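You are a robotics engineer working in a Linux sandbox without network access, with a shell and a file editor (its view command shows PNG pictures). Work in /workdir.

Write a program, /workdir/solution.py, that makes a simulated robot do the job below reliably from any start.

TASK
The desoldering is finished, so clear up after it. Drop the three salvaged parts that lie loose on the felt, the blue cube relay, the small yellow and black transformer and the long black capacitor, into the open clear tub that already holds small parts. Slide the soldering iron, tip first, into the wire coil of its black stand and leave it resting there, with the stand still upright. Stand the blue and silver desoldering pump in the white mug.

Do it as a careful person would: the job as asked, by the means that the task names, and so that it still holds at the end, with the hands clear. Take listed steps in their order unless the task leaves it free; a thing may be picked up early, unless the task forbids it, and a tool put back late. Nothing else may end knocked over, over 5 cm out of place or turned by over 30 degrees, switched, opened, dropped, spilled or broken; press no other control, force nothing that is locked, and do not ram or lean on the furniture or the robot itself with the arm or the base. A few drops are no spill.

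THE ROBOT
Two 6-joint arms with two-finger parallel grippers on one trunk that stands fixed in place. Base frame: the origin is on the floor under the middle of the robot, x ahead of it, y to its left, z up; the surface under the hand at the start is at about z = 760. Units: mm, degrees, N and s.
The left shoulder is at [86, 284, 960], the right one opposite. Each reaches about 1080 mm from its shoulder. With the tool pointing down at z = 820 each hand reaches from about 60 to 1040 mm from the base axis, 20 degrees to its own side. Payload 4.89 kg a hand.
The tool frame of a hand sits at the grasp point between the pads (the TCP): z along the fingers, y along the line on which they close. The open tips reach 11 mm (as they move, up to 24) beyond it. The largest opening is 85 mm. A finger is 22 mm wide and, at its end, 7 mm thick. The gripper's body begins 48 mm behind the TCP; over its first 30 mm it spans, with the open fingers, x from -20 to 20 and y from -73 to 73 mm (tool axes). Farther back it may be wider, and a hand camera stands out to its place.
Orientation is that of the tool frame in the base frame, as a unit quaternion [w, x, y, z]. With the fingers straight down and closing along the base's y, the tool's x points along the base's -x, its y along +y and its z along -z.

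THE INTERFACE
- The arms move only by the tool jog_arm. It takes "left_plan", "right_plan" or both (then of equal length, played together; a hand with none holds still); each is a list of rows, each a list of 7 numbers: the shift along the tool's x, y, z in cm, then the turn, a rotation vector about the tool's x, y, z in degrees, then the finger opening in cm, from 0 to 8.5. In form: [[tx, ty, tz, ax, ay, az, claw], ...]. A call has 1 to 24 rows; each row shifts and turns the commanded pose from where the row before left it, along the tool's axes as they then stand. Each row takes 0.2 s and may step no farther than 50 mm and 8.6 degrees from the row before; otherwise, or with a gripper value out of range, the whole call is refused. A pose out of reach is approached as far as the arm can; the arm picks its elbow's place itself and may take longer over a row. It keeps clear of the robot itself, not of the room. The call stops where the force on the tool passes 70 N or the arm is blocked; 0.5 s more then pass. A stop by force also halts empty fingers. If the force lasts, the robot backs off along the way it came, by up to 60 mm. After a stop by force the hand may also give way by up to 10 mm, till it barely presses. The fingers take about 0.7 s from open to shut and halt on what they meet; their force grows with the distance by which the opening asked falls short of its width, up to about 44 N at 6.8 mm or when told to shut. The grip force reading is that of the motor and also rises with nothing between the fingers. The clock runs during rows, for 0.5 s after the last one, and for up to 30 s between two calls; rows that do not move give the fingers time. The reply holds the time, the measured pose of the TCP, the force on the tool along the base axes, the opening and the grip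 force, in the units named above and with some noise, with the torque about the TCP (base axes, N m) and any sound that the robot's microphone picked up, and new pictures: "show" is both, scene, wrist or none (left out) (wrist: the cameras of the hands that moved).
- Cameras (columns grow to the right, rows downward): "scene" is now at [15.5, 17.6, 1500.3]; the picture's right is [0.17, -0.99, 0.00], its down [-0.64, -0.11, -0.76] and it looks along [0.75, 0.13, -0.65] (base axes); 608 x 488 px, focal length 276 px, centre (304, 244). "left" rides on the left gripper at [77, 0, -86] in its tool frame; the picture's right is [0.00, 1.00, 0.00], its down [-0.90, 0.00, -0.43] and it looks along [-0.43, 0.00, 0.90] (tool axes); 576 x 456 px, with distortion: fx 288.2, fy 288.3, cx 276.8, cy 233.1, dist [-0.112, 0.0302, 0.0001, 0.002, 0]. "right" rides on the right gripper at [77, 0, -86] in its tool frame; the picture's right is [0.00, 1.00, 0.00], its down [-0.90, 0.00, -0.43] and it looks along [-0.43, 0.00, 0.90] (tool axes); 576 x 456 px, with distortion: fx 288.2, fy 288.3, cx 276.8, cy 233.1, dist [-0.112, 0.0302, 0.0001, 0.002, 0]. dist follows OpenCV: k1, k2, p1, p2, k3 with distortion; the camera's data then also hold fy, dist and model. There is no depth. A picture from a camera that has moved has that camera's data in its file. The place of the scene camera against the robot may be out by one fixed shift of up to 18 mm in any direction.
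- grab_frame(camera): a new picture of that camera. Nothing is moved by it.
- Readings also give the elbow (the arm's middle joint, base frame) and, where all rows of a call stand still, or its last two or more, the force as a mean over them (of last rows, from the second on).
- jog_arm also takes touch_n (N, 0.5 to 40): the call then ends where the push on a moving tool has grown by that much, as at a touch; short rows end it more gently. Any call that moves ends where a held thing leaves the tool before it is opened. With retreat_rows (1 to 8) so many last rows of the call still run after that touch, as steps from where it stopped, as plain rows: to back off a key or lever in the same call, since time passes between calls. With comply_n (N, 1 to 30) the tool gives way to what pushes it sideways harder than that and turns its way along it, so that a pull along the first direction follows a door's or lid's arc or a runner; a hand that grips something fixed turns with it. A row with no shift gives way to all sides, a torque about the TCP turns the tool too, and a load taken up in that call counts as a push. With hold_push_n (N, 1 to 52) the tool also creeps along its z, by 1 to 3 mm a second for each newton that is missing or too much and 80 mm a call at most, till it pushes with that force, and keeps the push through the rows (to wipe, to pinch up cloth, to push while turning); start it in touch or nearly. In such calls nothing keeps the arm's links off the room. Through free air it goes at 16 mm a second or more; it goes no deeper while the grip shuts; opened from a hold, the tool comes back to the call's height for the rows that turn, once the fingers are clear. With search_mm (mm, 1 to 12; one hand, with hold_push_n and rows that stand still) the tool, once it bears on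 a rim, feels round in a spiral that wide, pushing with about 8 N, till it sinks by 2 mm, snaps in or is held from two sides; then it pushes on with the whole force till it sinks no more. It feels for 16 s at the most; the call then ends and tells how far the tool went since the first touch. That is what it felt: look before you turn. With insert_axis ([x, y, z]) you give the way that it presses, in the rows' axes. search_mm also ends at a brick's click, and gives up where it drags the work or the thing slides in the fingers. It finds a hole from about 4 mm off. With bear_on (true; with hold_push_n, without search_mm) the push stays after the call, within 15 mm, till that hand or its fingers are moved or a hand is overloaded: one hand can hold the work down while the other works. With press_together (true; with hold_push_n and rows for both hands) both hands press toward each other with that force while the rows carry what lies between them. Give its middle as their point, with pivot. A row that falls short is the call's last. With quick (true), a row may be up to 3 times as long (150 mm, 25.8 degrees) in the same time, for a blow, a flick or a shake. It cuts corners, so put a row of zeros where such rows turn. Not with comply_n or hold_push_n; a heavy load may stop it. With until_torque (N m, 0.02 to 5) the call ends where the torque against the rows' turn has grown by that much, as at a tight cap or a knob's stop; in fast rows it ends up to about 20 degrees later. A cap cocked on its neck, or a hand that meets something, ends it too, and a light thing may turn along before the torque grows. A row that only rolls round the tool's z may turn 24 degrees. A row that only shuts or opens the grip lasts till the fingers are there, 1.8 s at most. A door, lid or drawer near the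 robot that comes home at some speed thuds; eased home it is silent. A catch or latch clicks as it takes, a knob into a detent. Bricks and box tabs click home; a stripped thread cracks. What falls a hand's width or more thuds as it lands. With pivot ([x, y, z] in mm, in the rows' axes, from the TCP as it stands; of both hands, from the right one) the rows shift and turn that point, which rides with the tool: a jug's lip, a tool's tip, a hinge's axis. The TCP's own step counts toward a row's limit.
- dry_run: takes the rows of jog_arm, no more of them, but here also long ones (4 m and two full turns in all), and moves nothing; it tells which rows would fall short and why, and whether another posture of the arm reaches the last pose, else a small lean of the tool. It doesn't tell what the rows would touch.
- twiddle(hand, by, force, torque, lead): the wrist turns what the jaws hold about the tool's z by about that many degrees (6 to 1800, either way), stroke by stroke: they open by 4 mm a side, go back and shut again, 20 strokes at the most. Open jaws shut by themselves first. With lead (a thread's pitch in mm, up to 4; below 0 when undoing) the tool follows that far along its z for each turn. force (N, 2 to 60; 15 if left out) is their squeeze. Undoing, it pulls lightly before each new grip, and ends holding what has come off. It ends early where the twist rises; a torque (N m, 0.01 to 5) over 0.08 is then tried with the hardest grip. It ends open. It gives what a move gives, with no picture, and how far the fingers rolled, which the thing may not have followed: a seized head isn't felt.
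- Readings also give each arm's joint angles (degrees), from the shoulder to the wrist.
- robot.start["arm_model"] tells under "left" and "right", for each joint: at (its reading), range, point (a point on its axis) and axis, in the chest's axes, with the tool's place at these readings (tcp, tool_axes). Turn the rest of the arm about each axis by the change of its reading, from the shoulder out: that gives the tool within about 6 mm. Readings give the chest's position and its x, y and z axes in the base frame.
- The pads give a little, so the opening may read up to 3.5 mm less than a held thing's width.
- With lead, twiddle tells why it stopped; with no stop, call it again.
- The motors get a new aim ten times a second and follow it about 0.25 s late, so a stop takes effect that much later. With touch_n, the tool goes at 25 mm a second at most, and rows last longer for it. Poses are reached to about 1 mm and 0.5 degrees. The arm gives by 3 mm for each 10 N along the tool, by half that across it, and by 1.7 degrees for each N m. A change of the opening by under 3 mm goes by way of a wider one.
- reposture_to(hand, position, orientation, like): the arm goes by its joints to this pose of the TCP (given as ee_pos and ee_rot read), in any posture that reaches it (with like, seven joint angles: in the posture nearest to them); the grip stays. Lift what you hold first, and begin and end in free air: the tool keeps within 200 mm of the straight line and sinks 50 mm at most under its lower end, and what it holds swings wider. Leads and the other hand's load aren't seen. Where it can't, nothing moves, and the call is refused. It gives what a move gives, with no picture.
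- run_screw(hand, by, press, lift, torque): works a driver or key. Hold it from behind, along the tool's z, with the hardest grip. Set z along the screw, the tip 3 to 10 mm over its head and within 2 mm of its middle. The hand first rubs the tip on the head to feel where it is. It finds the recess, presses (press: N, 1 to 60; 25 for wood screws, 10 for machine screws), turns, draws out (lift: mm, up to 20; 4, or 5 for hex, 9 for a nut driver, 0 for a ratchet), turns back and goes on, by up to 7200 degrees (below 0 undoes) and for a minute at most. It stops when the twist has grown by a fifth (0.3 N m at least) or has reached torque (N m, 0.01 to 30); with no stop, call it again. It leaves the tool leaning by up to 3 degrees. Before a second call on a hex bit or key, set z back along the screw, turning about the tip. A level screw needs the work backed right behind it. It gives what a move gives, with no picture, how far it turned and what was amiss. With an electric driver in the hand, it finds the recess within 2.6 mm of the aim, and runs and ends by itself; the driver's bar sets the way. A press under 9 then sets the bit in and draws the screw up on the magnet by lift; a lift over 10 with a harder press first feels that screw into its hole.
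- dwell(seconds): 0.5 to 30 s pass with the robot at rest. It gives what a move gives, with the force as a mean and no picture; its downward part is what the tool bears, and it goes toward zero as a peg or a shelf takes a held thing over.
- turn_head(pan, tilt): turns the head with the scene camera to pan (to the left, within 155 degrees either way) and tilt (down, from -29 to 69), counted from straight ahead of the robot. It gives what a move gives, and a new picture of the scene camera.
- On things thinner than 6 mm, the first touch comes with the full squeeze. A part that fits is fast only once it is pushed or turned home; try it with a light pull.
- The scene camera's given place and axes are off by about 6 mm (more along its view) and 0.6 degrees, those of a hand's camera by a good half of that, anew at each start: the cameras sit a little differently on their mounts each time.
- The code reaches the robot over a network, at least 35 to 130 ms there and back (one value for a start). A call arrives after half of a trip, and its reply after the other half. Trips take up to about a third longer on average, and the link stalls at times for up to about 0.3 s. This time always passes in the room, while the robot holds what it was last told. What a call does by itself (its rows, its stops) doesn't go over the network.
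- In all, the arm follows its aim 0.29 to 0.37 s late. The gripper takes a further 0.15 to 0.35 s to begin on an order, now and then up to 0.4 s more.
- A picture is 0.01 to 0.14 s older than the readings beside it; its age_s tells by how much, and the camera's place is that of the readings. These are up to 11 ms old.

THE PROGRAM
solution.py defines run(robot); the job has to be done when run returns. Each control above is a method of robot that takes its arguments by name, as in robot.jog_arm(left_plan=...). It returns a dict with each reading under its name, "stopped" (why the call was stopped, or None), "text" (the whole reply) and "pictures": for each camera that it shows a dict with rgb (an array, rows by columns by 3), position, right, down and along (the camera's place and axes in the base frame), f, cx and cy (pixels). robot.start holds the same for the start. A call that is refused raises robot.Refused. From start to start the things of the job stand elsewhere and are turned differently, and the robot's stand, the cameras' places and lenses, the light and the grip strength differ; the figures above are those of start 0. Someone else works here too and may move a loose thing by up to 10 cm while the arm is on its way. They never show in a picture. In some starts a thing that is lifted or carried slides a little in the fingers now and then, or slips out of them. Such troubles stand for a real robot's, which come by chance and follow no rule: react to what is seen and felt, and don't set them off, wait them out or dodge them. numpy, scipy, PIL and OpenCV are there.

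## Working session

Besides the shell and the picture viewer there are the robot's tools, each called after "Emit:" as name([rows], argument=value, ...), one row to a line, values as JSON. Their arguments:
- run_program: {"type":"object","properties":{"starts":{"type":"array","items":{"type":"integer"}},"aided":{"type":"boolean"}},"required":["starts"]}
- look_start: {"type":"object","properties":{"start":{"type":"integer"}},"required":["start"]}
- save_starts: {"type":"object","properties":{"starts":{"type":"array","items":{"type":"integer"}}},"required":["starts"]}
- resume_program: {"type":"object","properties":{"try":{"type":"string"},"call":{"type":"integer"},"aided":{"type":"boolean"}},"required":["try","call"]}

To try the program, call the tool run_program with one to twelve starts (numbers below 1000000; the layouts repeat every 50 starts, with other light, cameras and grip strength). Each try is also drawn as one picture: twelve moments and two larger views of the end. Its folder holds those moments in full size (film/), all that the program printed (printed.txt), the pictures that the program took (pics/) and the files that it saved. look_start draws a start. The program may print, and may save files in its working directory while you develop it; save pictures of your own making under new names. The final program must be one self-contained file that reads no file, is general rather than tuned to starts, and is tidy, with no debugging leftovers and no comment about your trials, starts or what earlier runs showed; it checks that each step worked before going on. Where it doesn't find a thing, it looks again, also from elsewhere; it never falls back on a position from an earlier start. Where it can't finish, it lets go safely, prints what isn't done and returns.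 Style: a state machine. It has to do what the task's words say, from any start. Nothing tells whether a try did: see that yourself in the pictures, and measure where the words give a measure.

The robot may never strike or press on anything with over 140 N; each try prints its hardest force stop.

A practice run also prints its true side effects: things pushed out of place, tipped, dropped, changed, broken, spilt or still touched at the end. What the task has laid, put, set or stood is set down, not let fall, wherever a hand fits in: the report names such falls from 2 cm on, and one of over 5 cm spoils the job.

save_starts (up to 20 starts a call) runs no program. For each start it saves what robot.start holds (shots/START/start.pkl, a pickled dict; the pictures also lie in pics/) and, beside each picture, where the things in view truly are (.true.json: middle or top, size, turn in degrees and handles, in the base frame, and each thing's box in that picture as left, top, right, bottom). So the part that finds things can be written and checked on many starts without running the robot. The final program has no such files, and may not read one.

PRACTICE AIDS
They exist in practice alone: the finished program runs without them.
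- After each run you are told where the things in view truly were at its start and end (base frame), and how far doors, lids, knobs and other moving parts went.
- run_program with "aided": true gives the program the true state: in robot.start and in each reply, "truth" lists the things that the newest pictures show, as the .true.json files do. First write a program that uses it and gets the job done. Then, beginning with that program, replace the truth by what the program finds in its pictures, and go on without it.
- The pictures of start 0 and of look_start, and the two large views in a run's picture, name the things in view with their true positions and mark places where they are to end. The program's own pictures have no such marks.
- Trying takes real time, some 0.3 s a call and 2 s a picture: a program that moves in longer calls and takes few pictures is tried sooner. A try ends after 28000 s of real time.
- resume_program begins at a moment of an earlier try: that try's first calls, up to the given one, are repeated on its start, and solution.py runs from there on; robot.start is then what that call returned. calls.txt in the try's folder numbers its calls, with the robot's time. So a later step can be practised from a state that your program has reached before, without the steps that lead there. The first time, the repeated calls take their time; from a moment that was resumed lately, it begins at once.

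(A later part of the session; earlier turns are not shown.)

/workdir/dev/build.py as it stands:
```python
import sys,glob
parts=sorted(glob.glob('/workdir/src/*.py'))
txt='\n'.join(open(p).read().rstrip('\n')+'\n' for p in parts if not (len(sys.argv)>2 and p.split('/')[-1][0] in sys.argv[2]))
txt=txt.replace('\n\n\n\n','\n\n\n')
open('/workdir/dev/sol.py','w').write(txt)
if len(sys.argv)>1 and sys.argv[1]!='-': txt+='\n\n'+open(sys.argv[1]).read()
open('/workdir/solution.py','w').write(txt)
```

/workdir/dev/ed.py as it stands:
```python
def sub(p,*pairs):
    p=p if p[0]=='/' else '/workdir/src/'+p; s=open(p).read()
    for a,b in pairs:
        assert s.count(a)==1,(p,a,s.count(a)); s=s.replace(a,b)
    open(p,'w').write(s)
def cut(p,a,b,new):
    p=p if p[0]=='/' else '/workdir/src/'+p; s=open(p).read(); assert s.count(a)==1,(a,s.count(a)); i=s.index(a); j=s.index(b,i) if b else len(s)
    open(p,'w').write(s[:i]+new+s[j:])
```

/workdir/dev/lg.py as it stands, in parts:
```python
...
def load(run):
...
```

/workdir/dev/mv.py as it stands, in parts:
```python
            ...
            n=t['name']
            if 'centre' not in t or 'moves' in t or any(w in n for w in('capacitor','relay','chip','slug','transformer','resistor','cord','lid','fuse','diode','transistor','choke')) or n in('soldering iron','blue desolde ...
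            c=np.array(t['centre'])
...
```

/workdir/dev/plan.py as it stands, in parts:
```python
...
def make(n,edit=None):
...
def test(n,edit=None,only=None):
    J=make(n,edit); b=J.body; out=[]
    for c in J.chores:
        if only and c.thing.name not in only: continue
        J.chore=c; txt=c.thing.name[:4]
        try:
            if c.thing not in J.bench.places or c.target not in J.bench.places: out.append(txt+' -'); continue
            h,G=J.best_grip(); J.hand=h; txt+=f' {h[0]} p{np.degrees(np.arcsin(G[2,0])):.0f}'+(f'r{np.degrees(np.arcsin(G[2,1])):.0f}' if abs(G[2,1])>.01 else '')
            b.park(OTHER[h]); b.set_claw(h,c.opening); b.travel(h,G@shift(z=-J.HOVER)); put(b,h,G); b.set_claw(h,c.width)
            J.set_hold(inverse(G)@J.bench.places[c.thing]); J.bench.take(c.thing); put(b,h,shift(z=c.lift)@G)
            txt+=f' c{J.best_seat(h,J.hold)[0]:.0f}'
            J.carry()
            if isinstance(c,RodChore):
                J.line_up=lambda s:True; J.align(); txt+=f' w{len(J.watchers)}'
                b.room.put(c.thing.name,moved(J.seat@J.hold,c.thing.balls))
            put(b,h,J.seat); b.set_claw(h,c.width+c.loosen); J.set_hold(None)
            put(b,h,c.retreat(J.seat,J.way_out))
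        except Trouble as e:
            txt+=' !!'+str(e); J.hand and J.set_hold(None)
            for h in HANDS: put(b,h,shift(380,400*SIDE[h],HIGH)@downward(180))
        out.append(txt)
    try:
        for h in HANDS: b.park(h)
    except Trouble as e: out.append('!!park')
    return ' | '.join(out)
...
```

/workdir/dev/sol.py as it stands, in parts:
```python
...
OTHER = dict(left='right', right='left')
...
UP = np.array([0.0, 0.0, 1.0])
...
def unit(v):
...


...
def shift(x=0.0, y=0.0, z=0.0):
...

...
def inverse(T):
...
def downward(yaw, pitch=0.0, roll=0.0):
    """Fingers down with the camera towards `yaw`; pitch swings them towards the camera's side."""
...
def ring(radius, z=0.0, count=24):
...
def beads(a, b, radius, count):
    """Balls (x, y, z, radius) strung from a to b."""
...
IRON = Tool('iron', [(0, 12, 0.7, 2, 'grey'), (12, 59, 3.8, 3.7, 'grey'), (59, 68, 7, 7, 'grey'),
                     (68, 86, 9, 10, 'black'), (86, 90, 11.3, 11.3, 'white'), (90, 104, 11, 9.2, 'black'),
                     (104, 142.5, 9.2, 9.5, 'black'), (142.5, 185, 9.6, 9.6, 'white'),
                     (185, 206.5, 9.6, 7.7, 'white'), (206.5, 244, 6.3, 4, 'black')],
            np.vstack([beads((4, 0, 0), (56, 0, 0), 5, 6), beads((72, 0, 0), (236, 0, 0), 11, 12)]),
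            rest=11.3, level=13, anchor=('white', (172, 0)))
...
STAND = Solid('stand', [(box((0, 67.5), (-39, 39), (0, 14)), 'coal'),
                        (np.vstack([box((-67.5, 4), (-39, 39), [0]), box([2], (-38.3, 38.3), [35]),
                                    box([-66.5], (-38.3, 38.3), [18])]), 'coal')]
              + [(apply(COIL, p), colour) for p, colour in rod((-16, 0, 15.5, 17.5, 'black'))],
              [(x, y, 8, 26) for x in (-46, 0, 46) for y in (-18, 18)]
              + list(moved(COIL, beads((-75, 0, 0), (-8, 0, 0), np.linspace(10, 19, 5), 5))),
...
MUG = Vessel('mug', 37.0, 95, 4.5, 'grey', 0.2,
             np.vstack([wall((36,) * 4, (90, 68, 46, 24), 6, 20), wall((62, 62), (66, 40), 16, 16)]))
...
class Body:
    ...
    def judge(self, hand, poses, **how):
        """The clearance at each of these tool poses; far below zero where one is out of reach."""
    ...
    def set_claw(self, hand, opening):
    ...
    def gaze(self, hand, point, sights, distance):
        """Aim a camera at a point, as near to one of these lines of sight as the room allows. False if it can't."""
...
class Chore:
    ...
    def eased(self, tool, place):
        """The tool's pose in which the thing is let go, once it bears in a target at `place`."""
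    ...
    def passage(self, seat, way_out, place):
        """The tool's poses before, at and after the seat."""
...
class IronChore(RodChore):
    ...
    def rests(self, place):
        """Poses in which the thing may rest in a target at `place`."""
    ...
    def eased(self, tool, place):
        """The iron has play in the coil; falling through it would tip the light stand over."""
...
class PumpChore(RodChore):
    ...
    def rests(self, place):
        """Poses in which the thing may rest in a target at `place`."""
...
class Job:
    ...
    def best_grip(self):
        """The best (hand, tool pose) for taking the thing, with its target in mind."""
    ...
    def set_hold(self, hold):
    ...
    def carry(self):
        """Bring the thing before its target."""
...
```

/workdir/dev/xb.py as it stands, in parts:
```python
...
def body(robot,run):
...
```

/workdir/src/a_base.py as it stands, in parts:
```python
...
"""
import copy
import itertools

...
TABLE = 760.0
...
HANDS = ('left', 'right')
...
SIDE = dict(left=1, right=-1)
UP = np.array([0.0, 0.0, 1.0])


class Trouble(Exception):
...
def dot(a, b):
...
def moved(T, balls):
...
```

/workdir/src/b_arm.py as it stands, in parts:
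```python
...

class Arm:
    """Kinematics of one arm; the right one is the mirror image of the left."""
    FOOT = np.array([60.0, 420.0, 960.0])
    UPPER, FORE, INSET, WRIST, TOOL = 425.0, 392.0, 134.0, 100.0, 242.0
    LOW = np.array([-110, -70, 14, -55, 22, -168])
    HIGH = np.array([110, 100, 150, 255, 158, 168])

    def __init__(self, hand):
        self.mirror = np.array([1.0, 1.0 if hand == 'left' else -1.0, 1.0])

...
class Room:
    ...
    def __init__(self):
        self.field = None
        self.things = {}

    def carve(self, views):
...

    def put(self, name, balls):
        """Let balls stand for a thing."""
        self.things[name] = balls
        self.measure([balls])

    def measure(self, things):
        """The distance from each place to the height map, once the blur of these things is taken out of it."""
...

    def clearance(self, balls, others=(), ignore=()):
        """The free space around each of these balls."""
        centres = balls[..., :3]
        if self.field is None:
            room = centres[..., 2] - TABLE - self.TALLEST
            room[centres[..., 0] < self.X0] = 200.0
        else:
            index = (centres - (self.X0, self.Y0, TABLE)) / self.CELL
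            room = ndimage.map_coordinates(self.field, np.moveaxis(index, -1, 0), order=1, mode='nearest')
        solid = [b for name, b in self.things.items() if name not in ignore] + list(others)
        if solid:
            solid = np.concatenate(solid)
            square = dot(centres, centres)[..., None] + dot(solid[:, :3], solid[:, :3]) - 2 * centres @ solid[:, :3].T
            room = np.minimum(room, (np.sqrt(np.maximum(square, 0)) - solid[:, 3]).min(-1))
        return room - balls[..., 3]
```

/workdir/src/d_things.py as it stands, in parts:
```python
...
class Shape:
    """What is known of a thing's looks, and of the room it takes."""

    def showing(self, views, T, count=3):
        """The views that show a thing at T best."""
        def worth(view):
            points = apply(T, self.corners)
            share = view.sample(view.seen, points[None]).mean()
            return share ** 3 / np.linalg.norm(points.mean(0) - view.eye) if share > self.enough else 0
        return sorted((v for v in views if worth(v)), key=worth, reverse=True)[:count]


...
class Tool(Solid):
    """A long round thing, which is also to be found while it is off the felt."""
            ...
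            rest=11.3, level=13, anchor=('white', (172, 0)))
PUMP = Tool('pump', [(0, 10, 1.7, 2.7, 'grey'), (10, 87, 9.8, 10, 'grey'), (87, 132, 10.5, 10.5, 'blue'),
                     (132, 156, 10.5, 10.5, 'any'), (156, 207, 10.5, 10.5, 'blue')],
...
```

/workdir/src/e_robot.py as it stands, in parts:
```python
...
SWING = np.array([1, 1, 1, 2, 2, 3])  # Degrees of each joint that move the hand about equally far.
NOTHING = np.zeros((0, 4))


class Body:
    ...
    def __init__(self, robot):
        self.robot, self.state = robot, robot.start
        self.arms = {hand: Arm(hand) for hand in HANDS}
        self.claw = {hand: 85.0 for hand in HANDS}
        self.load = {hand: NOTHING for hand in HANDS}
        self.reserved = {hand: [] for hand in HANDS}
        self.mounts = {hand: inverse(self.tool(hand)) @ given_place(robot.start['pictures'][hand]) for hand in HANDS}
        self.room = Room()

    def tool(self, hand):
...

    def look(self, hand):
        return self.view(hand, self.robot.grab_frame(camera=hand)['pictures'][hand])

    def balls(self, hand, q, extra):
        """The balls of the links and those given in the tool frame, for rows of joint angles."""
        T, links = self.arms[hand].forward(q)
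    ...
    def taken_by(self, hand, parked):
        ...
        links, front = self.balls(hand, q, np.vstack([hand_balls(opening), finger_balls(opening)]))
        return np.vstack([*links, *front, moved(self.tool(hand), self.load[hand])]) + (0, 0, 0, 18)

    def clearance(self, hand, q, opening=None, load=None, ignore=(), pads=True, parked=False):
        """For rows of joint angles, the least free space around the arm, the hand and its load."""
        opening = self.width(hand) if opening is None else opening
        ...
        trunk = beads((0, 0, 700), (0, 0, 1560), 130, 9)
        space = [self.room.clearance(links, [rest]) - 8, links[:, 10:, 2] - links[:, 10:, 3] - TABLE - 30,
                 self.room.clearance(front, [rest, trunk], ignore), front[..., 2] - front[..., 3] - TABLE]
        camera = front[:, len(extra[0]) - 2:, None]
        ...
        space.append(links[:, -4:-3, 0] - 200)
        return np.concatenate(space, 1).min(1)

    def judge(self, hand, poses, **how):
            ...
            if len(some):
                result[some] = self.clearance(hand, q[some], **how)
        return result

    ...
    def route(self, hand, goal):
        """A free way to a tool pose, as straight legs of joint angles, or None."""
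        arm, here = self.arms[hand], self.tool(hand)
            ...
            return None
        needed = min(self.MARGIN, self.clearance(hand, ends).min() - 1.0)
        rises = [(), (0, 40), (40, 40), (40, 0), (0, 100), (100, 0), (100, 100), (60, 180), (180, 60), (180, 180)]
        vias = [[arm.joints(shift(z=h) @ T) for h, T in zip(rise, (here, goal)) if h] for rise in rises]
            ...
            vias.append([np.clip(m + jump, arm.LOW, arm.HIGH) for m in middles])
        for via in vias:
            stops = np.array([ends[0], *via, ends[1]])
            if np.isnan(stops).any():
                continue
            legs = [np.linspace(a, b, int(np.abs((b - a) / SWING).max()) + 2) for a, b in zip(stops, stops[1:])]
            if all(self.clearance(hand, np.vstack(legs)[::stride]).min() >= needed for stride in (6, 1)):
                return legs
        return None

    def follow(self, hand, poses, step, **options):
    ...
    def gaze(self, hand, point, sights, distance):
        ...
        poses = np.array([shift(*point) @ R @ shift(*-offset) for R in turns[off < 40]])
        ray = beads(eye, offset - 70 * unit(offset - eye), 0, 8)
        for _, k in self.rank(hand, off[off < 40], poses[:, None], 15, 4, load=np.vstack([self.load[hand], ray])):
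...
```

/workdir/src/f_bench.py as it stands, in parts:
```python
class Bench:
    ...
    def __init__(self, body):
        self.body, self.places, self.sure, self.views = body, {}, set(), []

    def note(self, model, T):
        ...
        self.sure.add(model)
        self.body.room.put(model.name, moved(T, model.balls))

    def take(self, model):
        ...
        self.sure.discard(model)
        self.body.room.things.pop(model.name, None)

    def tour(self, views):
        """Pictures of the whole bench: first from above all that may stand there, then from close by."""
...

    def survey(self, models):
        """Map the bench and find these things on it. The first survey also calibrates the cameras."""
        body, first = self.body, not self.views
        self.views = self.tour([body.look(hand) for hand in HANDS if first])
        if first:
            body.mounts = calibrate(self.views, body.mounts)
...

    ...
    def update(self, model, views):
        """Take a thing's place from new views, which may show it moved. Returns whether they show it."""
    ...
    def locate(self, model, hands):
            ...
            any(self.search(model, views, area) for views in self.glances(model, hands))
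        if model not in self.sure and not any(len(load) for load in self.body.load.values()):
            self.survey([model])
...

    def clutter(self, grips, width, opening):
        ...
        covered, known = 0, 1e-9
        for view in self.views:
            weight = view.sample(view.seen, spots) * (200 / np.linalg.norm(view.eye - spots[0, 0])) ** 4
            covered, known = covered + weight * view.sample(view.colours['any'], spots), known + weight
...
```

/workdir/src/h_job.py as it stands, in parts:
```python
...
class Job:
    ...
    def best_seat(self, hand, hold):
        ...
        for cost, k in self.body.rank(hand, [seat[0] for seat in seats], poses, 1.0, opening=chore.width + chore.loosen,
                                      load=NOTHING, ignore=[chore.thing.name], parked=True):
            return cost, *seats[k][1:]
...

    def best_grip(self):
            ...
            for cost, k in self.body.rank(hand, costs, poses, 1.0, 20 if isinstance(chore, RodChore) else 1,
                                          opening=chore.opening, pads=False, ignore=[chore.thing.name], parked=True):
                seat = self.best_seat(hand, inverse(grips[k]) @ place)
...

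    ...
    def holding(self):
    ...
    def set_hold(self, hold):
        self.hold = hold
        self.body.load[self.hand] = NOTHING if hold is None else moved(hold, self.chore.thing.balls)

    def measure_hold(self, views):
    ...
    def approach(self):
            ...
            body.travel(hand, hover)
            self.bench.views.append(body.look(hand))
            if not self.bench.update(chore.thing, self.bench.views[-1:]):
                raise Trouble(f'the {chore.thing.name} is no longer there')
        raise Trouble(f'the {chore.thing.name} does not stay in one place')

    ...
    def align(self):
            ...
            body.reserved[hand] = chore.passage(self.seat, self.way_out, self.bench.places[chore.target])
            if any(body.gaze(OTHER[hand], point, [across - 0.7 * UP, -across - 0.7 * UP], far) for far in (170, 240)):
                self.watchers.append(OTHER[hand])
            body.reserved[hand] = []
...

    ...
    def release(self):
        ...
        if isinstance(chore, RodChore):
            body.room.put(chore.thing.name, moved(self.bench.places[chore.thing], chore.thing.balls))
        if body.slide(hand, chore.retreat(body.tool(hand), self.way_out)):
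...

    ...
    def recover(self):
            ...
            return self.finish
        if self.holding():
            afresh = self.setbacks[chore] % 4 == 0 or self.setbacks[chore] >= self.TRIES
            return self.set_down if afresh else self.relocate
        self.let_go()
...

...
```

View /workdir/view/a.png

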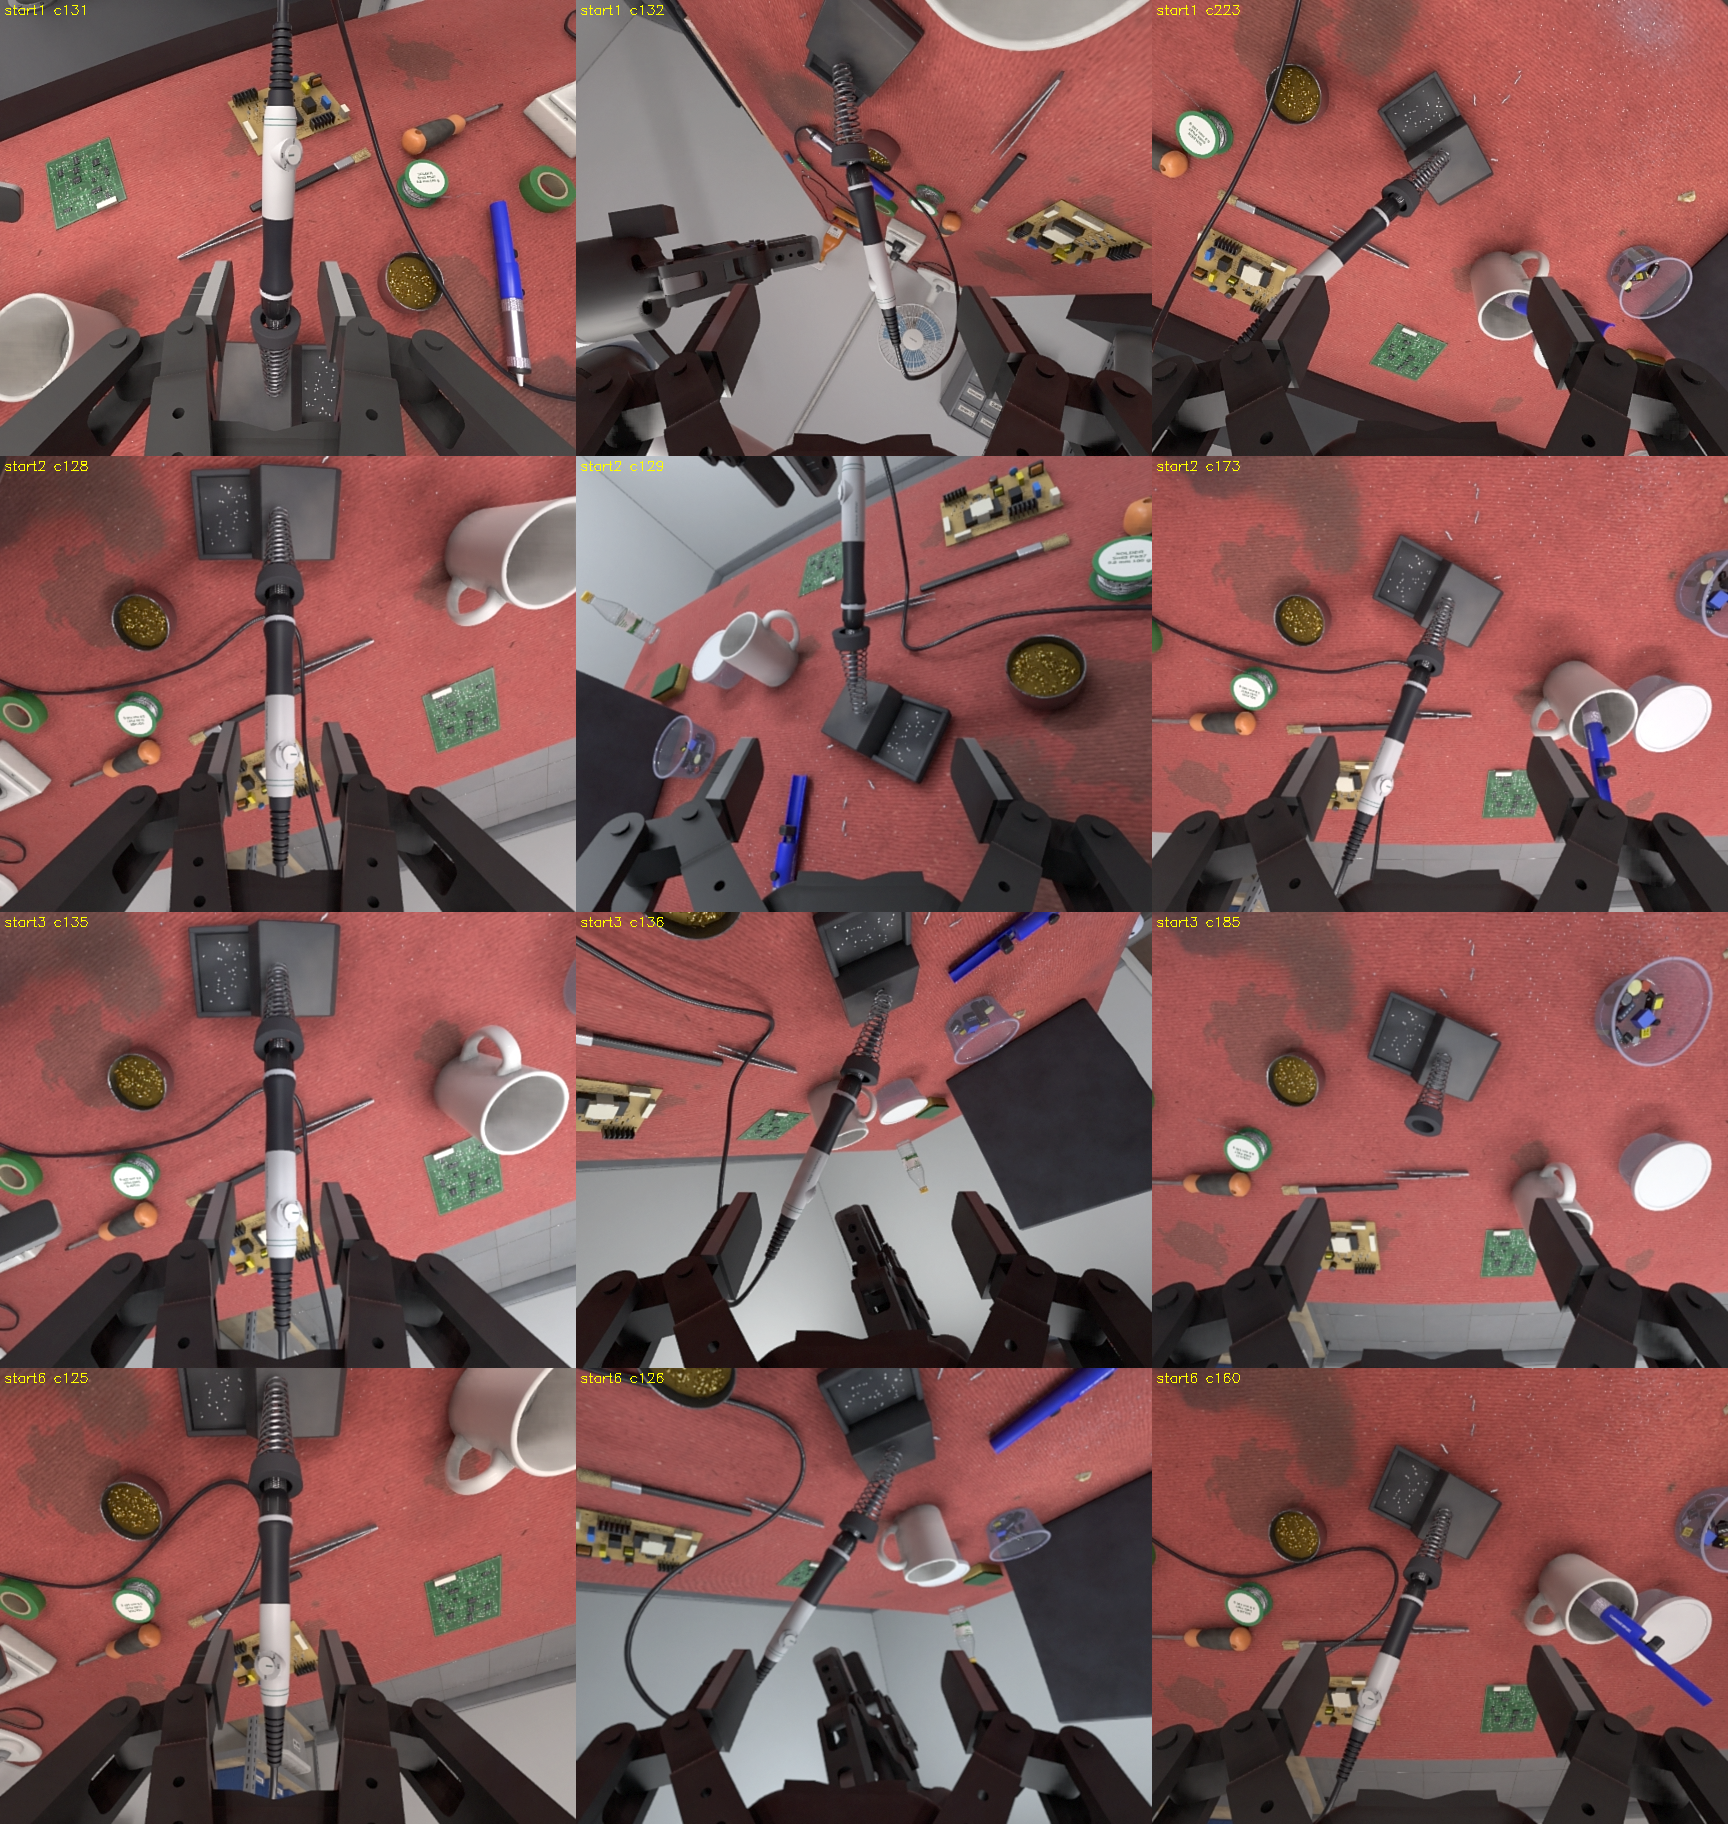

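```bash
cd /workdir && python - <<'E'
import sys; sys.path.insert(0,'dev')
from ed import *
sub('a_base.py',("UP = np.array([0.0, 0.0, 1.0])\n","UP = np.array([0.0, 0.0, 1.0])\nNOTHING = np.zeros((0, 4))\n"))
sub('b_arm.py',
("class Arm:\n",'''def hanging(ends):
    """Balls for the room that cords may take as they arch from these ends down to the bench."""
    return np.array([(x, y, z, 75 + (top - z) / 7) for x, y, top in ends[:, :3]
                     for z in np.arange(top - 45, TABLE + 40, -45)]).reshape(-1, 4)


class Arm:
'''),
("        self.things = {}\n","        self.things, self.cords = {}, {}\n"),
('''    def put(self, name, balls):
        """Let balls stand for a thing."""
        self.things[name] = balls
        self.measure([balls])
''','''    def put(self, thing, T):
        """Let balls stand for a thing at T."""
        self.things[thing], self.cords[thing] = moved(T, thing.balls), hanging(moved(T, thing.cord_ends))
        self.measure([self.things[thing]])

    def take(self, thing):
        self.things[thing] = self.cords[thing] = NOTHING
'''),
('''        solid = [b for name, b in self.things.items() if name not in ignore] + list(others)
        if solid:
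            solid = np.concatenate(solid)
            square = dot(centres, centres)[..., None] + dot(solid[:, :3], solid[:, :3]) - 2 * centres @ solid[:, :3].T
            room = np.minimum(room, (np.sqrt(np.maximum(square, 0)) - solid[:, 3]).min(-1))
        return room - balls[..., 3]''','''        solid = np.vstack([b for thing, b in self.things.items() if thing is not ignore] + [*self.cords.values(), others])
        square = dot(centres, centres)[..., None] + dot(solid[:, :3], solid[:, :3]) - 2 * centres @ solid[:, :3].T
        return np.minimum(room, (np.sqrt(np.maximum(square, 0)) - solid[:, 3]).min(-1)) - balls[..., 3]'''),
("def clearance(self, balls, others=(), ignore=()):\n        \"\"\"The free space around each of these balls.\"\"\"",
 "def clearance(self, balls, others, ignore=None):\n        \"\"\"The free space around each of these balls, with further balls in the room and one thing left out.\"\"\""))
sub('d_things.py',
('''    """What is known of a thing's looks, and of the room it takes."""
''','''    """What is known of a thing's looks, and of the room it takes."""
    cord_ends = NOTHING
'''),
("PUMP = Tool(","IRON.cord_ends = np.array([[284.0, 0, 0, 3]])\nPUMP = Tool("))
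sub('e_robot.py',
("NOTHING = np.zeros((0, 4))\n",""),
("        self.reserved = {","        self.cord_ends = {hand: NOTHING for hand in HANDS}\n        self.reserved = {"),
('''        return np.vstack([*links, *front, moved(self.tool(hand), self.load[hand])]) + (0, 0, 0, 18)
''','''        cords = [hanging(moved(T, self.cord_ends[hand])) for T in (self.tool(hand), *self.reserved[hand][:2])]
        return np.vstack([*links, *front, moved(self.tool(hand), self.load[hand]), *cords]) + (0, 0, 0, 18)
'''),
('''    def clearance(self, hand, q, opening=None, load=None, ignore=(), pads=True, parked=False):
        """For rows of joint angles, the least free space around the arm, the hand and its load."""''',
'''    def clearance(self, hand, q, opening=None, load=None, ignore=None, pads=True, parked=False):
        """For rows of joint angles, the free space around each ball of the arm, the hand and its load."""'''),
("self.room.clearance(links, [rest])","self.room.clearance(links, rest)"),
("self.room.clearance(front, [rest, trunk], ignore)","self.room.clearance(front, np.vstack([rest, trunk]), ignore)"),
("        return np.concatenate(space, 1).min(1)\n","        return np.concatenate(space, 1)\n"),
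("result[some] = self.clearance(hand, q[some], **how)","result[some] = self.clearance(hand, q[some], **how).min(1)"),
("        needed = min(self.MARGIN, self.clearance(hand, ends).min() - 1.0)\n","        first, last = self.clearance(hand, ends) - 1.0\n"),
('''        for via in vias:
            stops = np.array([ends[0], *via, ends[1]])
            if np.isnan(stops).any():
                continue
            legs = [np.linspace(a, b, int(np.abs((b - a) / SWING).max()) + 2) for a, b in zip(stops, stops[1:])]
            if all(self.clearance(hand, np.vstack(legs)[::stride]).min() >= needed for stride in (6, 1)):
                return legs
        return None
''','''        for widening, via in itertools.product((1.5, 0.0), vias):
            stops = np.array([ends[0], *via, ends[1]])
            if np.isnan(stops).any():
                continue
            legs = [np.linspace(a, b, int(np.abs((b - a) / SWING).max()) + 2) for a, b in zip(stops, stops[1:])]
            q = np.vstack(legs)
            gone = widening * np.arange(len(q))[:, None]
            needed = np.minimum(self.MARGIN, np.minimum(first + gone, last + gone[::-1]))
            if all((self.clearance(hand, q[::stride]) >= needed[::stride]).all() for stride in (8, 1)):
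                return legs
        return None
'''),
('"""A free way to a tool pose, as straight legs of joint angles, or None."""','"""A way to a tool pose, as straight legs of joint angles, or None. It is narrow only where its ends are."""'))
sub('f_bench.py',
("self.body.room.put(model.name, moved(T, model.balls))","self.body.room.put(model, T)"),
("self.body.room.things.pop(model.name, None)","self.body.room.take(model)"),
("        self.body, self.places, self.sure, self.views = body, {}, set(), []\n",
 "        self.body, self.places, self.sure = body, {}, set()\n        self.views, self.recent, self.surveys = [], collections.deque(maxlen=8), 0\n"),
("                    views.append(body.look(hand))\n                    self.views.append(views[-1])\n","                    views.append(self.look(hand))\n"),
("    def tour(self, views):","    def look(self, hand):\n        self.recent.append(self.body.look(hand))\n        return self.recent[-1]\n\n    def tour(self, views):"),
("        body, first = self.body, not self.views\n","        body, first = self.body, not self.views\n        self.surveys += 1\n"),
("        if model not in self.sure and not any(len(load) for load in self.body.load.values()):","        if model not in self.sure and self.surveys < 4 and not any(len(load) for load in self.body.load.values()):"),
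("        for view in self.views:\n            weight","        for view in (*self.views, *self.recent):\n            weight"))
sub('a_base.py',("import copy\n","import collections\nimport copy\n"))
sub('h_job.py',
("load=NOTHING, ignore=[chore.thing.name]","load=NOTHING, ignore=chore.thing"),
("pads=False, ignore=[chore.thing.name]","pads=False, ignore=chore.thing"),
("        self.body.load[self.hand] = NOTHING if hold is None else moved(hold, self.chore.thing.balls)\n",
 "        for carried, balls in ((self.body.load, self.chore.thing.balls), (self.body.cord_ends, self.chore.thing.cord_ends)):\n            carried[self.hand] = NOTHING if hold is None else moved(hold, balls)\n"),
("            self.bench.views.append(body.look(hand))\n            if not self.bench.update(chore.thing, self.bench.views[-1:]):","            if not self.bench.update(chore.thing, [self.bench.look(hand)]):"),
("body.room.put(chore.thing.name, moved(self.bench.places[chore.thing], chore.thing.balls))","body.room.put(chore.thing, self.bench.places[chore.thing])"))
sub('/workdir/dev/plan.py',("b.room.put(c.thing.name,moved(J.seat@J.hold,c.thing.balls))","b.room.put(c.thing,c.eased(J.seat,J.bench.places[c.target])@J.hold)"))
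sub('/workdir/dev/mv.py',("'choke')","'choke','battery')"))
E
python dev/build.py dev/trace.py && cd dev && time timeout 570 python plan.py 2>&1 | cut -c1-170
```

```text
0 rela l p-8 c11 | tran l p0r8 c6 | capa l p0 c8 | iron r p42 c5 w2 | pump l p24 c3 w1
1 rela l p0 c7 | tran l p0 c5 | capa l p-16 c1 | iron l p0 c4 w2 | pump l p6 c8 w2
2 rela r p-8 c17 | tran r p0 c18 | capa r p0 c16 | iron r p42 c9 w2 | pump r p30 c3 w1
3 rela r p48r-11 c6 | tran r p0 c10 | capa r p0 c8 | iron l p42 c4 w2 | pump l p42 c2 w2
4 rela l p0 c7 | tran l p8 c5 | capa l p-8 c5 | iron r p42 c7 w2 | pump r p18 c4 w2
5 rela r p0 c9 | tran r p0 c6 | capa r p0 c4 | iron r p30 c8 w2 | pump r p18 c4 w1
6 rela r p-8 c52 | tran r p0 c54 | capa r p0 c53 | iron r p42 c5 w2 | pump r p6 c4 w2
7 rela r p-16 c15 | tran r p0 c17 | capa r p0 c16 | iron r p42 c11 w2 | pump r p18 c3 w1
8 rela r p0 c16 | tran r p0 c18 | capa r p0 c16 | iron r p42 c3 w2 | pump r p24 c3 w1
9 rela r p0 c15 | tran r p0 c12 | capa r p0 c11 | iron r p42 c4 w2 | pump r p18 c3 w2
10 rela r p0 c22 | tran r p0 c18 | capa r p0 c16 | iron l p30 c4 w2 | pump l p30 c3 w1
11 rela r p0 c14 | tran r p0 c11 | capa r p0 c10 | iron r p42 c9 w2 | pump r p18 c3 w2
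12 rela - | tran r p0 c26 | capa r p0 c24 | iron r p42 c4 w2 | pump r p18 c3 w2
13 rela l p40 c5 | tran l p0r8 c6 | capa l p0 c8 | iron r p42 c13 w2 | pump l p18 c3 w1
14 rela r p0 c16 | tran r p0 c12 | capa r p0 c10 | iron l p6 c5 w2 | pump l p30 c3 w1
15 rela r p-8 c3 | tran r p0 c6 | capa r p0 c4 | iron r p42 c5 w2 | pump r p30 c3 w2
16 rela l p0 c27 | tran l p8 c25 | capa l p0 c25 | iron l p30 c3 w2 | pump l p30 c3 w1
17 rela r p0 c7 | tran r p0 c7 | capa r p0 c5 | iron r p42 c5 w2 | pump r p30 c3 w2
18 rela r p0 c34 | tran r p0 c34 | capa r p0 c32 | iron r p42 c7 w2 | pump l p18 c3 w1
19 rela l p0 c38 | tran l p8 c35 | capa l p0 c37 | iron r p42 c8 w2 | pump l p30 c3 w1
20 rela l p-8 c3 | tran l p0 c4 | capa l p16 c2 | iron l p6 c20 w2 | pump r p30 c3 w2
21 rela r p0 c12 | tran r p0 c11 | capa r p0 c9 | iron r p42 c4 w2 | pump r p30 c3 w2
22 rela r p0 c14 | tran r p0 c10 | capa r p0 c8 | iron r p42 c9 w2 | pump r p18 c4 w2
23 rela r p0 c16 | tran r p0 c11 | capa r p0 c10 | iron r p42 c3 w2 | pump r p30 c3 w2
24 rela r p0 c14 | tran r p0 c14 | capa r p0 c12 | iron r p42 c8 w2 | pump r p30 c3 w1
25 rela r p0 c8 | tran r p0 c5 | capa r p0 c3 | iron r p42 c6 w2 | pump r p24 c3 w1
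26 rela l p8 c6 | tran l p0r8 c2 | capa l p0 c3 | iron r p42 c9 w2 | pump r p24 c3 w1
27 rela l p16 c26 | tran l p-8 c25 | capa l p0 c24 | iron l p30 c4 w2 | pump l p30 c3 w1
28 rela r p24r-7 c3 | tran r p0 c4 | capa r p40 c2 | iron r p42 c3 w2 | pump r p30 c3 w1
29 rela l p0 c36 | tran l p-8 c34 | capa l p0 c36 | iron l p18 c2 w2 | pump l p30 c3 w1
real	2m49.805s
user	5m9.046s
sys	0m12.539s
```

```bash
cd /workdir && python - <<'E'
import sys; sys.path.insert(0,'dev')
from ed import *
sub('h_job.py',
('''            if any(body.gaze(OTHER[hand], point, [across - 0.7 * UP, -across - 0.7 * UP], far) for far in (170, 240)):
''','''            sides, all_round = np.array([across, -across]) - 0.7 * UP, ring(1, -0.8, 12)
            if any(body.gaze(OTHER[hand], point, sights, distance)
                   for sights, distance in ((sides, 170), (sides, 240), (all_round, 240), (all_round, 320))):
'''),
('''        if self.holding():
            afresh =''','''        if self.holding():
            self.bench.sure.discard(chore.target)
            afresh ='''))
E
python dev/build.py dev/trace.py && cd dev && time timeout 570 python plan.py 0 2 5 7 8 10 13 14 16 18 19 24 25 26 27 28 29 2>&1 | sed 's/^\([0-9]*\) .*| pump/\1 pump/' | cut -c1-170 | paste - - -
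```

```text
0 pump l p24 c3 w1	2 pump r p30 c3 w1	5 pump r p18 c4 w1
7 pump r p18 c3 w1	8 pump r p24 c3 w1	10 pump l p30 c3 w1
13 pump l p18 c3 w1	14 pump l p30 c3 w2	16 pump l p30 c3 w2
18 pump l p18 c3 w1	19 pump l p30 c3 w2	24 pump r p30 c3 w2
25 pump r p24 c3 w1	26 pump r p24 c3 w1	27 pump l p30 c3 w2
28 pump r p30 c3 w1	29 pump l p30 c3 w2	
real	1m50.643s
user	3m18.467s
sys	0m7.437s
```

```bash
cd /workdir/dev && cat > t20.py <<'E'
from plan import *
def one(n):
    J=make(n); b=J.body
    ic=J.chores[3]; b.room.put(IRON,ic.rests(J.bench.places[STAND])[1])
    c=J.chore=J.chores[4]
    h,G=J.best_grip(); J.hand=h; put(b,h,G); b.set_claw(h,c.width)
    J.set_hold(inverse(G)@J.bench.places[c.thing]); J.bench.take(c.thing); put(b,h,shift(z=c.lift)@G); J.carry()
    b.reserved[h]=c.passage(J.seat,J.way_out,J.bench.places[MUG])
    point=(b.tool(h)@J.hold)[:3,3]-20*J.way_out; o=OTHER[h]; out=[n,h,'mug',J.bench.places[MUG][:2,3],'z',np.round(J.seat[:3,2]*10)]
    eye=b.mounts[o][:3,3]
    turns=np.array([downward(*a) for a in itertools.product(range(0,360,30),range(-45,46,15),range(-45,46,15))])
    for far in (170,240,320,400):
        offset=np.array([20.,0,far]); poses=np.array([shift(*point)@R@shift(*-offset) for R in turns]); ray=beads(eye,offset-70*unit(offset-eye),0,8)
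        a=b.judge(o,poses); r=b.judge(o,poses,load=ray); out.append(f'| {(a>-900).sum()} {(a>15).sum()} {(r>15).sum()} {(r>0).sum()}')
    return ' '.join(map(str,out))
from multiprocessing import Pool
with Pool(2) as p:
    for r in p.imap(one,[0,2,5,7,8,10,13,18,25,26,28]): print(r)
E
python t20.py
```

```text
0 left mug [940. 203.] z [ 6.  6. -6.] | 99 0 0 0 | 109 0 0 0 | 110 4 0 1 | 107 23 0 1
2 left mug [810. 151.] z [ 5.  5. -7.] | 208 0 0 1 | 191 2 1 5 | 175 19 7 23 | 163 49 13 31
5 right mug [934.  94.] z [ 8.  3. -5.] | 206 0 0 0 | 194 4 0 4 | 177 20 0 8 | 170 54 5 25
7 left mug [830. 137.] z [ 4.  6. -7.] | 201 0 0 0 | 189 2 1 6 | 171 14 5 12 | 150 32 9 20
8 left mug [683. 173.] z [ 5.  6. -6.] | 270 3 0 1 | 244 26 0 2 | 212 33 0 2 | 190 66 0 2
10 left mug [881.  75.] z [ 5.  6. -7.] | 192 0 0 0 | 181 1 0 1 | 164 13 0 13 | 154 34 1 16
13 left mug [947. 159.] z [ 6.  6. -5.] | 114 0 0 0 | 124 0 0 0 | 127 7 0 3 | 120 19 0 7
18 left mug [972. 116.] z [ 7.  4. -5.] | 118 0 0 0 | 121 0 0 1 | 121 10 0 10 | 120 30 2 15
25 left mug [840. 102.] z [ 6.  5. -6.] | 209 0 0 0 | 201 2 0 1 | 178 24 0 2 | 153 47 0 3
26 left mug [827. 203.] z [ 6.  6. -6.] | 171 0 0 0 | 167 1 0 0 | 156 15 0 1 | 144 37 0 3
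28 left mug [795. 109.] z [ 5.  6. -7.] | 231 0 0 0 | 217 3 2 4 | 194 17 4 22 | 174 49 8 31
```

```bash
cd /workdir && python - <<'E'
import sys; sys.path.insert(0,'dev')
from ed import *
sub('h_job.py',("((sides, 170), (sides, 240), (all_round, 240), (all_round, 320))):","((sides, 170), (sides, 240), (all_round, 300), (all_round, 390))):"))
sub('e_robot.py',("ray = beads(eye, offset - 70 * unit(offset - eye), 0, 8)","ray = beads(eye, offset - 70 * unit(offset - eye), -14, 12)"))
E
python dev/build.py dev/trace.py && cd dev && time timeout 570 python plan.py 0 2 5 7 8 10 13 18 25 26 28 2>&1 | sed 's/^\([0-9]*\) .*| pump/\1 pump/' | cut -c1-170 | paste - - -
```

```text
0 pump l p24 c3 w2	2 pump r p30 c3 w2	5 pump r p18 c4 w2
7 pump r p18 c3 w2	8 pump r p24 c3 w2	10 pump l p30 c3 w2
13 pump l p18 c3 w2	18 pump l p18 c3 w2	25 pump r p24 c3 w2
26 pump r p24 c3 w1	28 pump r p30 c3 w2	
real	0m53.744s
user	1m38.355s
sys	0m4.535s
```

Emit:
run_program(starts=[3,0,8,13], aided=true)

```text
start 3: the program ran to its end; ended at 442 s after 172 calls; force stops 0; side effects: none; picture: runs/025_start3/film.png
truly, at the start (base frame, mm): small yellow transformer middle [570.0, 230.0, 768.0], turned -90.0 degrees; clear parts tub middle [647.0, 263.0, 788.0], turned -175.0 degrees; blue relay middle [649.0, 341.0, 767.0], turned -120.0 degrees; long black capacitor middle [470.0, 220.0, 766.0], turned -90.0 degrees; soldering iron middle [459.0, -70.0, 771.0], turned -104.0 degrees; iron stand coil top [696.0, 23.0, 803.0], turned -117.0 degrees; blue desoldering pump middle [529.0, 121.0, 770.0], turned -1.0 degrees; mug middle [870.0, 171.0, 807.0], turned 176.0 degrees; soldering iron stand middle [699.0, 8.0, 818.0], turned -117.0 degrees; black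 speaker cabinet middle [611.0, 578.0, 945.0], turned -90.0 degrees; rosin lump middle [568.0, 350.0, 764.0], turned -90.0 degrees; pale yellow disc capacitor middle [626.0, 256.0, 776.0], turned -155.0 degrees; dark green capacitor middle [624.0, 242.0, 770.0], turned -175.0 degrees; small black capacitor middle [653.0, 283.0, 769.0], turned -179.0 degrees; dark purple capacitor middle [646.0, 254.0, 770.0], turned -125.0 degrees; small yellow capacitor middle [664.0, 286.0, 766.0], turned -168.0 degrees
truly, at the end (base frame, mm): small yellow transformer middle [632.0, 276.0, 772.0], turned 118.0 degrees; clear parts tub middle [647.0, 261.0, 788.0], turned -178.0 degrees; blue relay middle [653.0, 272.0, 771.0], turned 154.0 degrees; long black capacitor middle [644.0, 284.0, 783.0], turned -169.0 degrees; soldering iron middle [779.0, -17.0, 903.0], turned -26.0 degrees; iron stand coil top [695.0, 24.0, 803.0], turned -116.0 degrees; blue desoldering pump middle [905.0, 187.0, 856.0], turned 48.0 degrees; mug middle [870.0, 171.0, 807.0], turned 176.0 degrees; soldering iron stand middle [699.0, 9.0, 818.0], turned -116.0 degrees; black speaker cabinet middle [611.0, 578.0, 945.0], turned -90.0 degrees; penlight battery middle [450.0, -420.0, 767.0], turned -90.0 degrees; penlight battery middle [490.0, -420.0, 767.0], turned -82.0 degrees; cartridge fuse middle [479.0, -501.0, 763.0], turned -60.0 degrees
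truly, parts that move: soldering iron heat dial turns from 0 (shut) to 250 (open) degrees: 150 at the start, 150 to 150 on the way, 150 at the end; desoldering pump release button slides from 0 (shut) to 3 (open) mm: -0 at the start, -0 to -0 on the way, -0 at the end; desoldering pump plunger slides from 0 (shut) to 48 (open) mm: 45 at the start, 45 to 45 on the way, 45 at the end; brass wool slides from 0 (shut) to 14 (open) mm: -0 at the start, -0 to -0 on the way, -0 at the end; tweezers leg turns from 0 (shut) to 5 (open) degrees: -0 at the start, -0 to -0 on the way, -0 at the end; left bench drawer slides from 0 (shut) to 320 (open) mm: 92 at the start, 92 to 92 on the way, 92 at the end

start 0: the program ran to its end; ended at 427 s after 171 calls; force stops 0; side effects: none; picture: runs/025_start0/film.png
truly, at the start (base frame, mm): small yellow transformer middle [620.0, 230.0, 768.0], turned -90.0 degrees; clear parts tub middle [710.0, 212.0, 788.0], turned -28.0 degrees; blue relay middle [558.0, 350.0, 767.0], turned 83.0 degrees; long black capacitor middle [520.0, 220.0, 766.0], turned -90.0 degrees; soldering iron middle [612.0, -232.0, 771.0], turned 0.0 degrees; iron stand coil top [746.0, 23.0, 803.0], turned -117.0 degrees; blue desoldering pump middle [579.0, 121.0, 770.0], turned -1.0 degrees; mug middle [926.0, 190.0, 807.0], turned -136.0 degrees; soldering iron stand middle [749.0, 8.0, 818.0], turned -117.0 degrees; black speaker cabinet middle [661.0, 577.0, 945.0], turned -90.0 degrees; rosin lump middle [618.0, 350.0, 764.0], turned -90.0 degrees; desoldering pump release button middle [574.0, 121.0, 784.0], slid to -0.0 (shut 0.0, open 3.0); desoldering pump plunger middle [615.0, 120.0, 774.0], slid to 45.0 (shut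 0.0, open 48.0); soldering iron heat dial middle [669.0, -232.0, 780.0], turned to 150.0 degrees (shut 0.0, open 250.0); brass wool middle [765.0, -150.0, 781.0], slid to -0.0 (shut 0.0, open 14.0); brass wool tip cleaner middle [765.0, -150.0, 775.0], turned -90.0 degrees
truly, at the end (base frame, mm): small yellow transformer middle [678.0, 209.0, 775.0], turned -89.0 degrees; clear parts tub middle [710.0, 212.0, 788.0], turned -28.0 degrees; blue relay middle [698.0, 208.0, 772.0], turned 175.0 degrees; long black capacitor middle [716.0, 216.0, 783.0], turned -147.0 degrees; soldering iron middle [828.0, -20.0, 903.0], turned -27.0 degrees; iron stand coil top [745.0, 23.0, 803.0], turned -117.0 degrees; blue desoldering pump middle [953.0, 222.0, 856.0], turned 52.0 degrees; mug middle [926.0, 190.0, 807.0], turned -136.0 degrees; soldering iron stand middle [749.0, 7.0, 818.0], turned -117.0 degrees; black speaker cabinet middle [661.0, 577.0, 945.0], turned -90.0 degrees; penlight battery middle [500.0, -420.0, 767.0], turned -90.0 degrees; penlight battery middle [540.0, -420.0, 767.0], turned -82.0 degrees
truly, parts that move: desoldering pump release button slides from 0 (shut) to 3 (open) mm: -0 at the start, -0 to -0 on the way, -0 at the end; desoldering pump plunger slides from 0 (shut) to 48 (open) mm: 45 at the start, 45 to 45 on the way, 45 at the end; soldering iron heat dial turns from 0 (shut) to 250 (open) degrees: 150 at the start, 150 to 150 on the way, 150 at the end; brass wool slides from 0 (shut) to 14 (open) mm: -0 at the start, -0 to -0 on the way, -0 at the end; tweezers leg turns from 0 (shut) to 5 (open) degrees: -0 at the start, -0 to -0 on the way, -0 at the end; left bench drawer slides from 0 (shut) to 320 (open) mm: 92 at the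 start, 92 to 92 on the way, 92 at the end

start 8: the program ran to its end; ended at 448 s after 179 calls; force stops 0; side effects: none; picture: runs/025_start8/film.png
truly, at the start (base frame, mm): small yellow transformer middle [570.0, 180.0, 768.0], turned -90.0 degrees; clear parts tub middle [672.0, 308.0, 788.0], turned 34.0 degrees; blue relay middle [505.0, 320.0, 767.0], turned 58.0 degrees; long black capacitor middle [470.0, 170.0, 766.0], turned -90.0 degrees; soldering iron middle [517.0, -135.0, 771.0], turned 55.0 degrees; iron stand coil top [696.0, -27.0, 803.0], turned -117.0 degrees; blue desoldering pump middle [529.0, 71.0, 770.0], turned 0.0 degrees; mug middle [698.0, 161.0, 807.0], turned -40.0 degrees; soldering iron stand middle [699.0, -42.0, 818.0], turned -117.0 degrees; black speaker cabinet middle [611.0, 528.0, 945.0], turned -90.0 degrees; rosin lump middle [568.0, 300.0, 764.0], turned -90.0 degrees; soldering iron heat dial middle [550.0, -88.0, 780.0], turned to 150.0 degrees (shut 0.0, open 250.0); black capacitor middle [643.0, 309.0, 770.0], turned 159.0 degrees; soldering iron cord middle [563.0, -270.0, 766.0]; black transistor middle [649.0, 293.0, 766.0], turned 84.0 degrees; dark purple capacitor middle [668.0, 316.0, 770.0], turned 84.0 degrees
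truly, at the end (base frame, mm): small yellow transformer middle [570.0, 180.0, 768.0], turned -90.0 degrees; clear parts tub middle [672.0, 308.0, 788.0], turned 34.0 degrees; blue relay middle [659.0, 332.0, 772.0], turned -55.0 degrees; long black capacitor middle [470.0, 170.0, 766.0], turned -90.0 degrees; soldering iron middle [783.0, -65.0, 902.0], turned -24.0 degrees; iron stand coil top [697.0, -27.0, 803.0], turned -114.0 degrees; blue desoldering pump middle [704.0, 185.0, 856.0], turned 41.0 degrees; mug middle [698.0, 161.0, 807.0], turned -40.0 degrees; soldering iron stand middle [701.0, -42.0, 818.0], turned -114.0 degrees; black speaker cabinet middle [611.0, 528.0, 945.0], turned -90.0 degrees; penlight battery middle [450.0, -470.0, 767.0], turned -90.0 degrees; penlight battery middle [490.0, -470.0, 767.0], turned -82.0 degrees
truly, parts that move: soldering iron heat dial turns from 0 (shut) to 250 (open) degrees: 150 at the start, 150 to 150 on the way, 150 at the end; brass wool slides from 0 (shut) to 14 (open) mm: -0 at the start, -0 to -0 on the way, -0 at the end; desoldering pump release button slides from 0 (shut) to 3 (open) mm: -0 at the start, -0 to -0 on the way, -0 at the end; desoldering pump plunger slides from 0 (shut) to 48 (open) mm: 45 at the start, 45 to 45 on the way, 45 at the end; tweezers leg turns from 0 (shut) to 5 (open) degrees: -0 at the start, -0 to -0 on the way, -0 at the end
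approach: no room to take the relay
approach: no room to take the relay
approach: no room to take the relay
approach: no room to take the transformer
approach: no room to take the transformer
approach: no room to take the transformer
approach: no room to take the transformer
approach: no room to take the transformer
approach: no room to take the transformer
approach: no room to take the transformer
approach: no room to take the capacitor
approach: no room to take the capacitor
approach: no room to take the capacitor
approach: no room to take the capacitor
approach: no room to take the capacitor
approach: no room to take the capacitor
approach: no room to take the capacitor
Not done: the transformer into the tub
Not done: the capacitor into the tub

start 13: the program ran to its end; ended at 414 s after 160 calls; force stops 0; side effects: none; picture: runs/025_start13/film.png
truly, at the start (base frame, mm): small yellow transformer middle [670.0, 230.0, 768.0], turned -90.0 degrees; clear parts tub middle [762.0, 224.0, 788.0], turned -17.0 degrees; blue relay middle [762.0, 369.0, 767.0], turned 99.0 degrees; long black capacitor middle [570.0, 220.0, 766.0], turned -90.0 degrees; soldering iron middle [658.0, -162.0, 772.0], turned -96.0 degrees; iron stand coil top [796.0, 23.0, 803.0], turned -117.0 degrees; blue desoldering pump middle [629.0, 121.0, 770.0], turned -1.0 degrees; mug middle [934.0, 172.0, 807.0], turned 135.0 degrees; soldering iron stand middle [799.0, 8.0, 818.0], turned -117.0 degrees; soldering iron heat dial middle [652.0, -219.0, 783.0], turned to 150.0 degrees (shut 0.0, open 250.0); black speaker cabinet middle [711.0, 577.0, 945.0], turned -90.0 degrees; rosin lump middle [668.0, 350.0, 764.0], turned -90.0 degrees; desoldering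 pump release button middle [624.0, 121.0, 784.0], slid to -0.0 (shut 0.0, open 3.0); desoldering pump plunger middle [665.0, 120.0, 774.0], slid to 45.0 (shut 0.0, open 48.0); black capacitor middle [745.0, 247.0, 770.0], turned 108.0 degrees; small yellow capacitor middle [738.0, 209.0, 766.0], turned -10.0 degrees
truly, at the end (base frame, mm): small yellow transformer middle [737.0, 207.0, 775.0], turned -59.0 degrees; clear parts tub middle [762.0, 224.0, 788.0], turned -17.0 degrees; blue relay middle [751.0, 219.0, 771.0], turned -41.0 degrees; long black capacitor middle [774.0, 242.0, 777.0], turned -38.0 degrees; soldering iron middle [878.0, -19.0, 902.0], turned -27.0 degrees; iron stand coil top [794.0, 24.0, 803.0], turned -117.0 degrees; blue desoldering pump middle [967.0, 179.0, 868.0], turned 44.0 degrees; mug middle [934.0, 172.0, 807.0], turned 135.0 degrees; soldering iron stand middle [797.0, 9.0, 818.0], turned -117.0 degrees; black speaker cabinet middle [711.0, 577.0, 945.0], turned -90.0 degrees
truly, parts that move: soldering iron heat dial turns from 0 (shut) to 250 (open) degrees: 150 at the start, 150 to 150 on the way, 150 at the end; desoldering pump release button slides from 0 (shut) to 3 (open) mm: -0 at the start, -0 to -0 on the way, -0 at the end; desoldering pump plunger slides from 0 (shut) to 48 (open) mm: 45 at the start, 45 to 45 on the way, 45 at the end; brass wool slides from 0 (shut) to 14 (open) mm: -0 at the start, -0 to -0 on the way, -0 at the end; tweezers leg turns from 0 (shut) to 5 (open) degrees: -0 at the start, -0 to -0 on the way, -0 at the end; left bench drawer slides from 0 (shut) to 320 (open) mm: 92 at the start, 92 to 92 on the way, 92 at the end
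```

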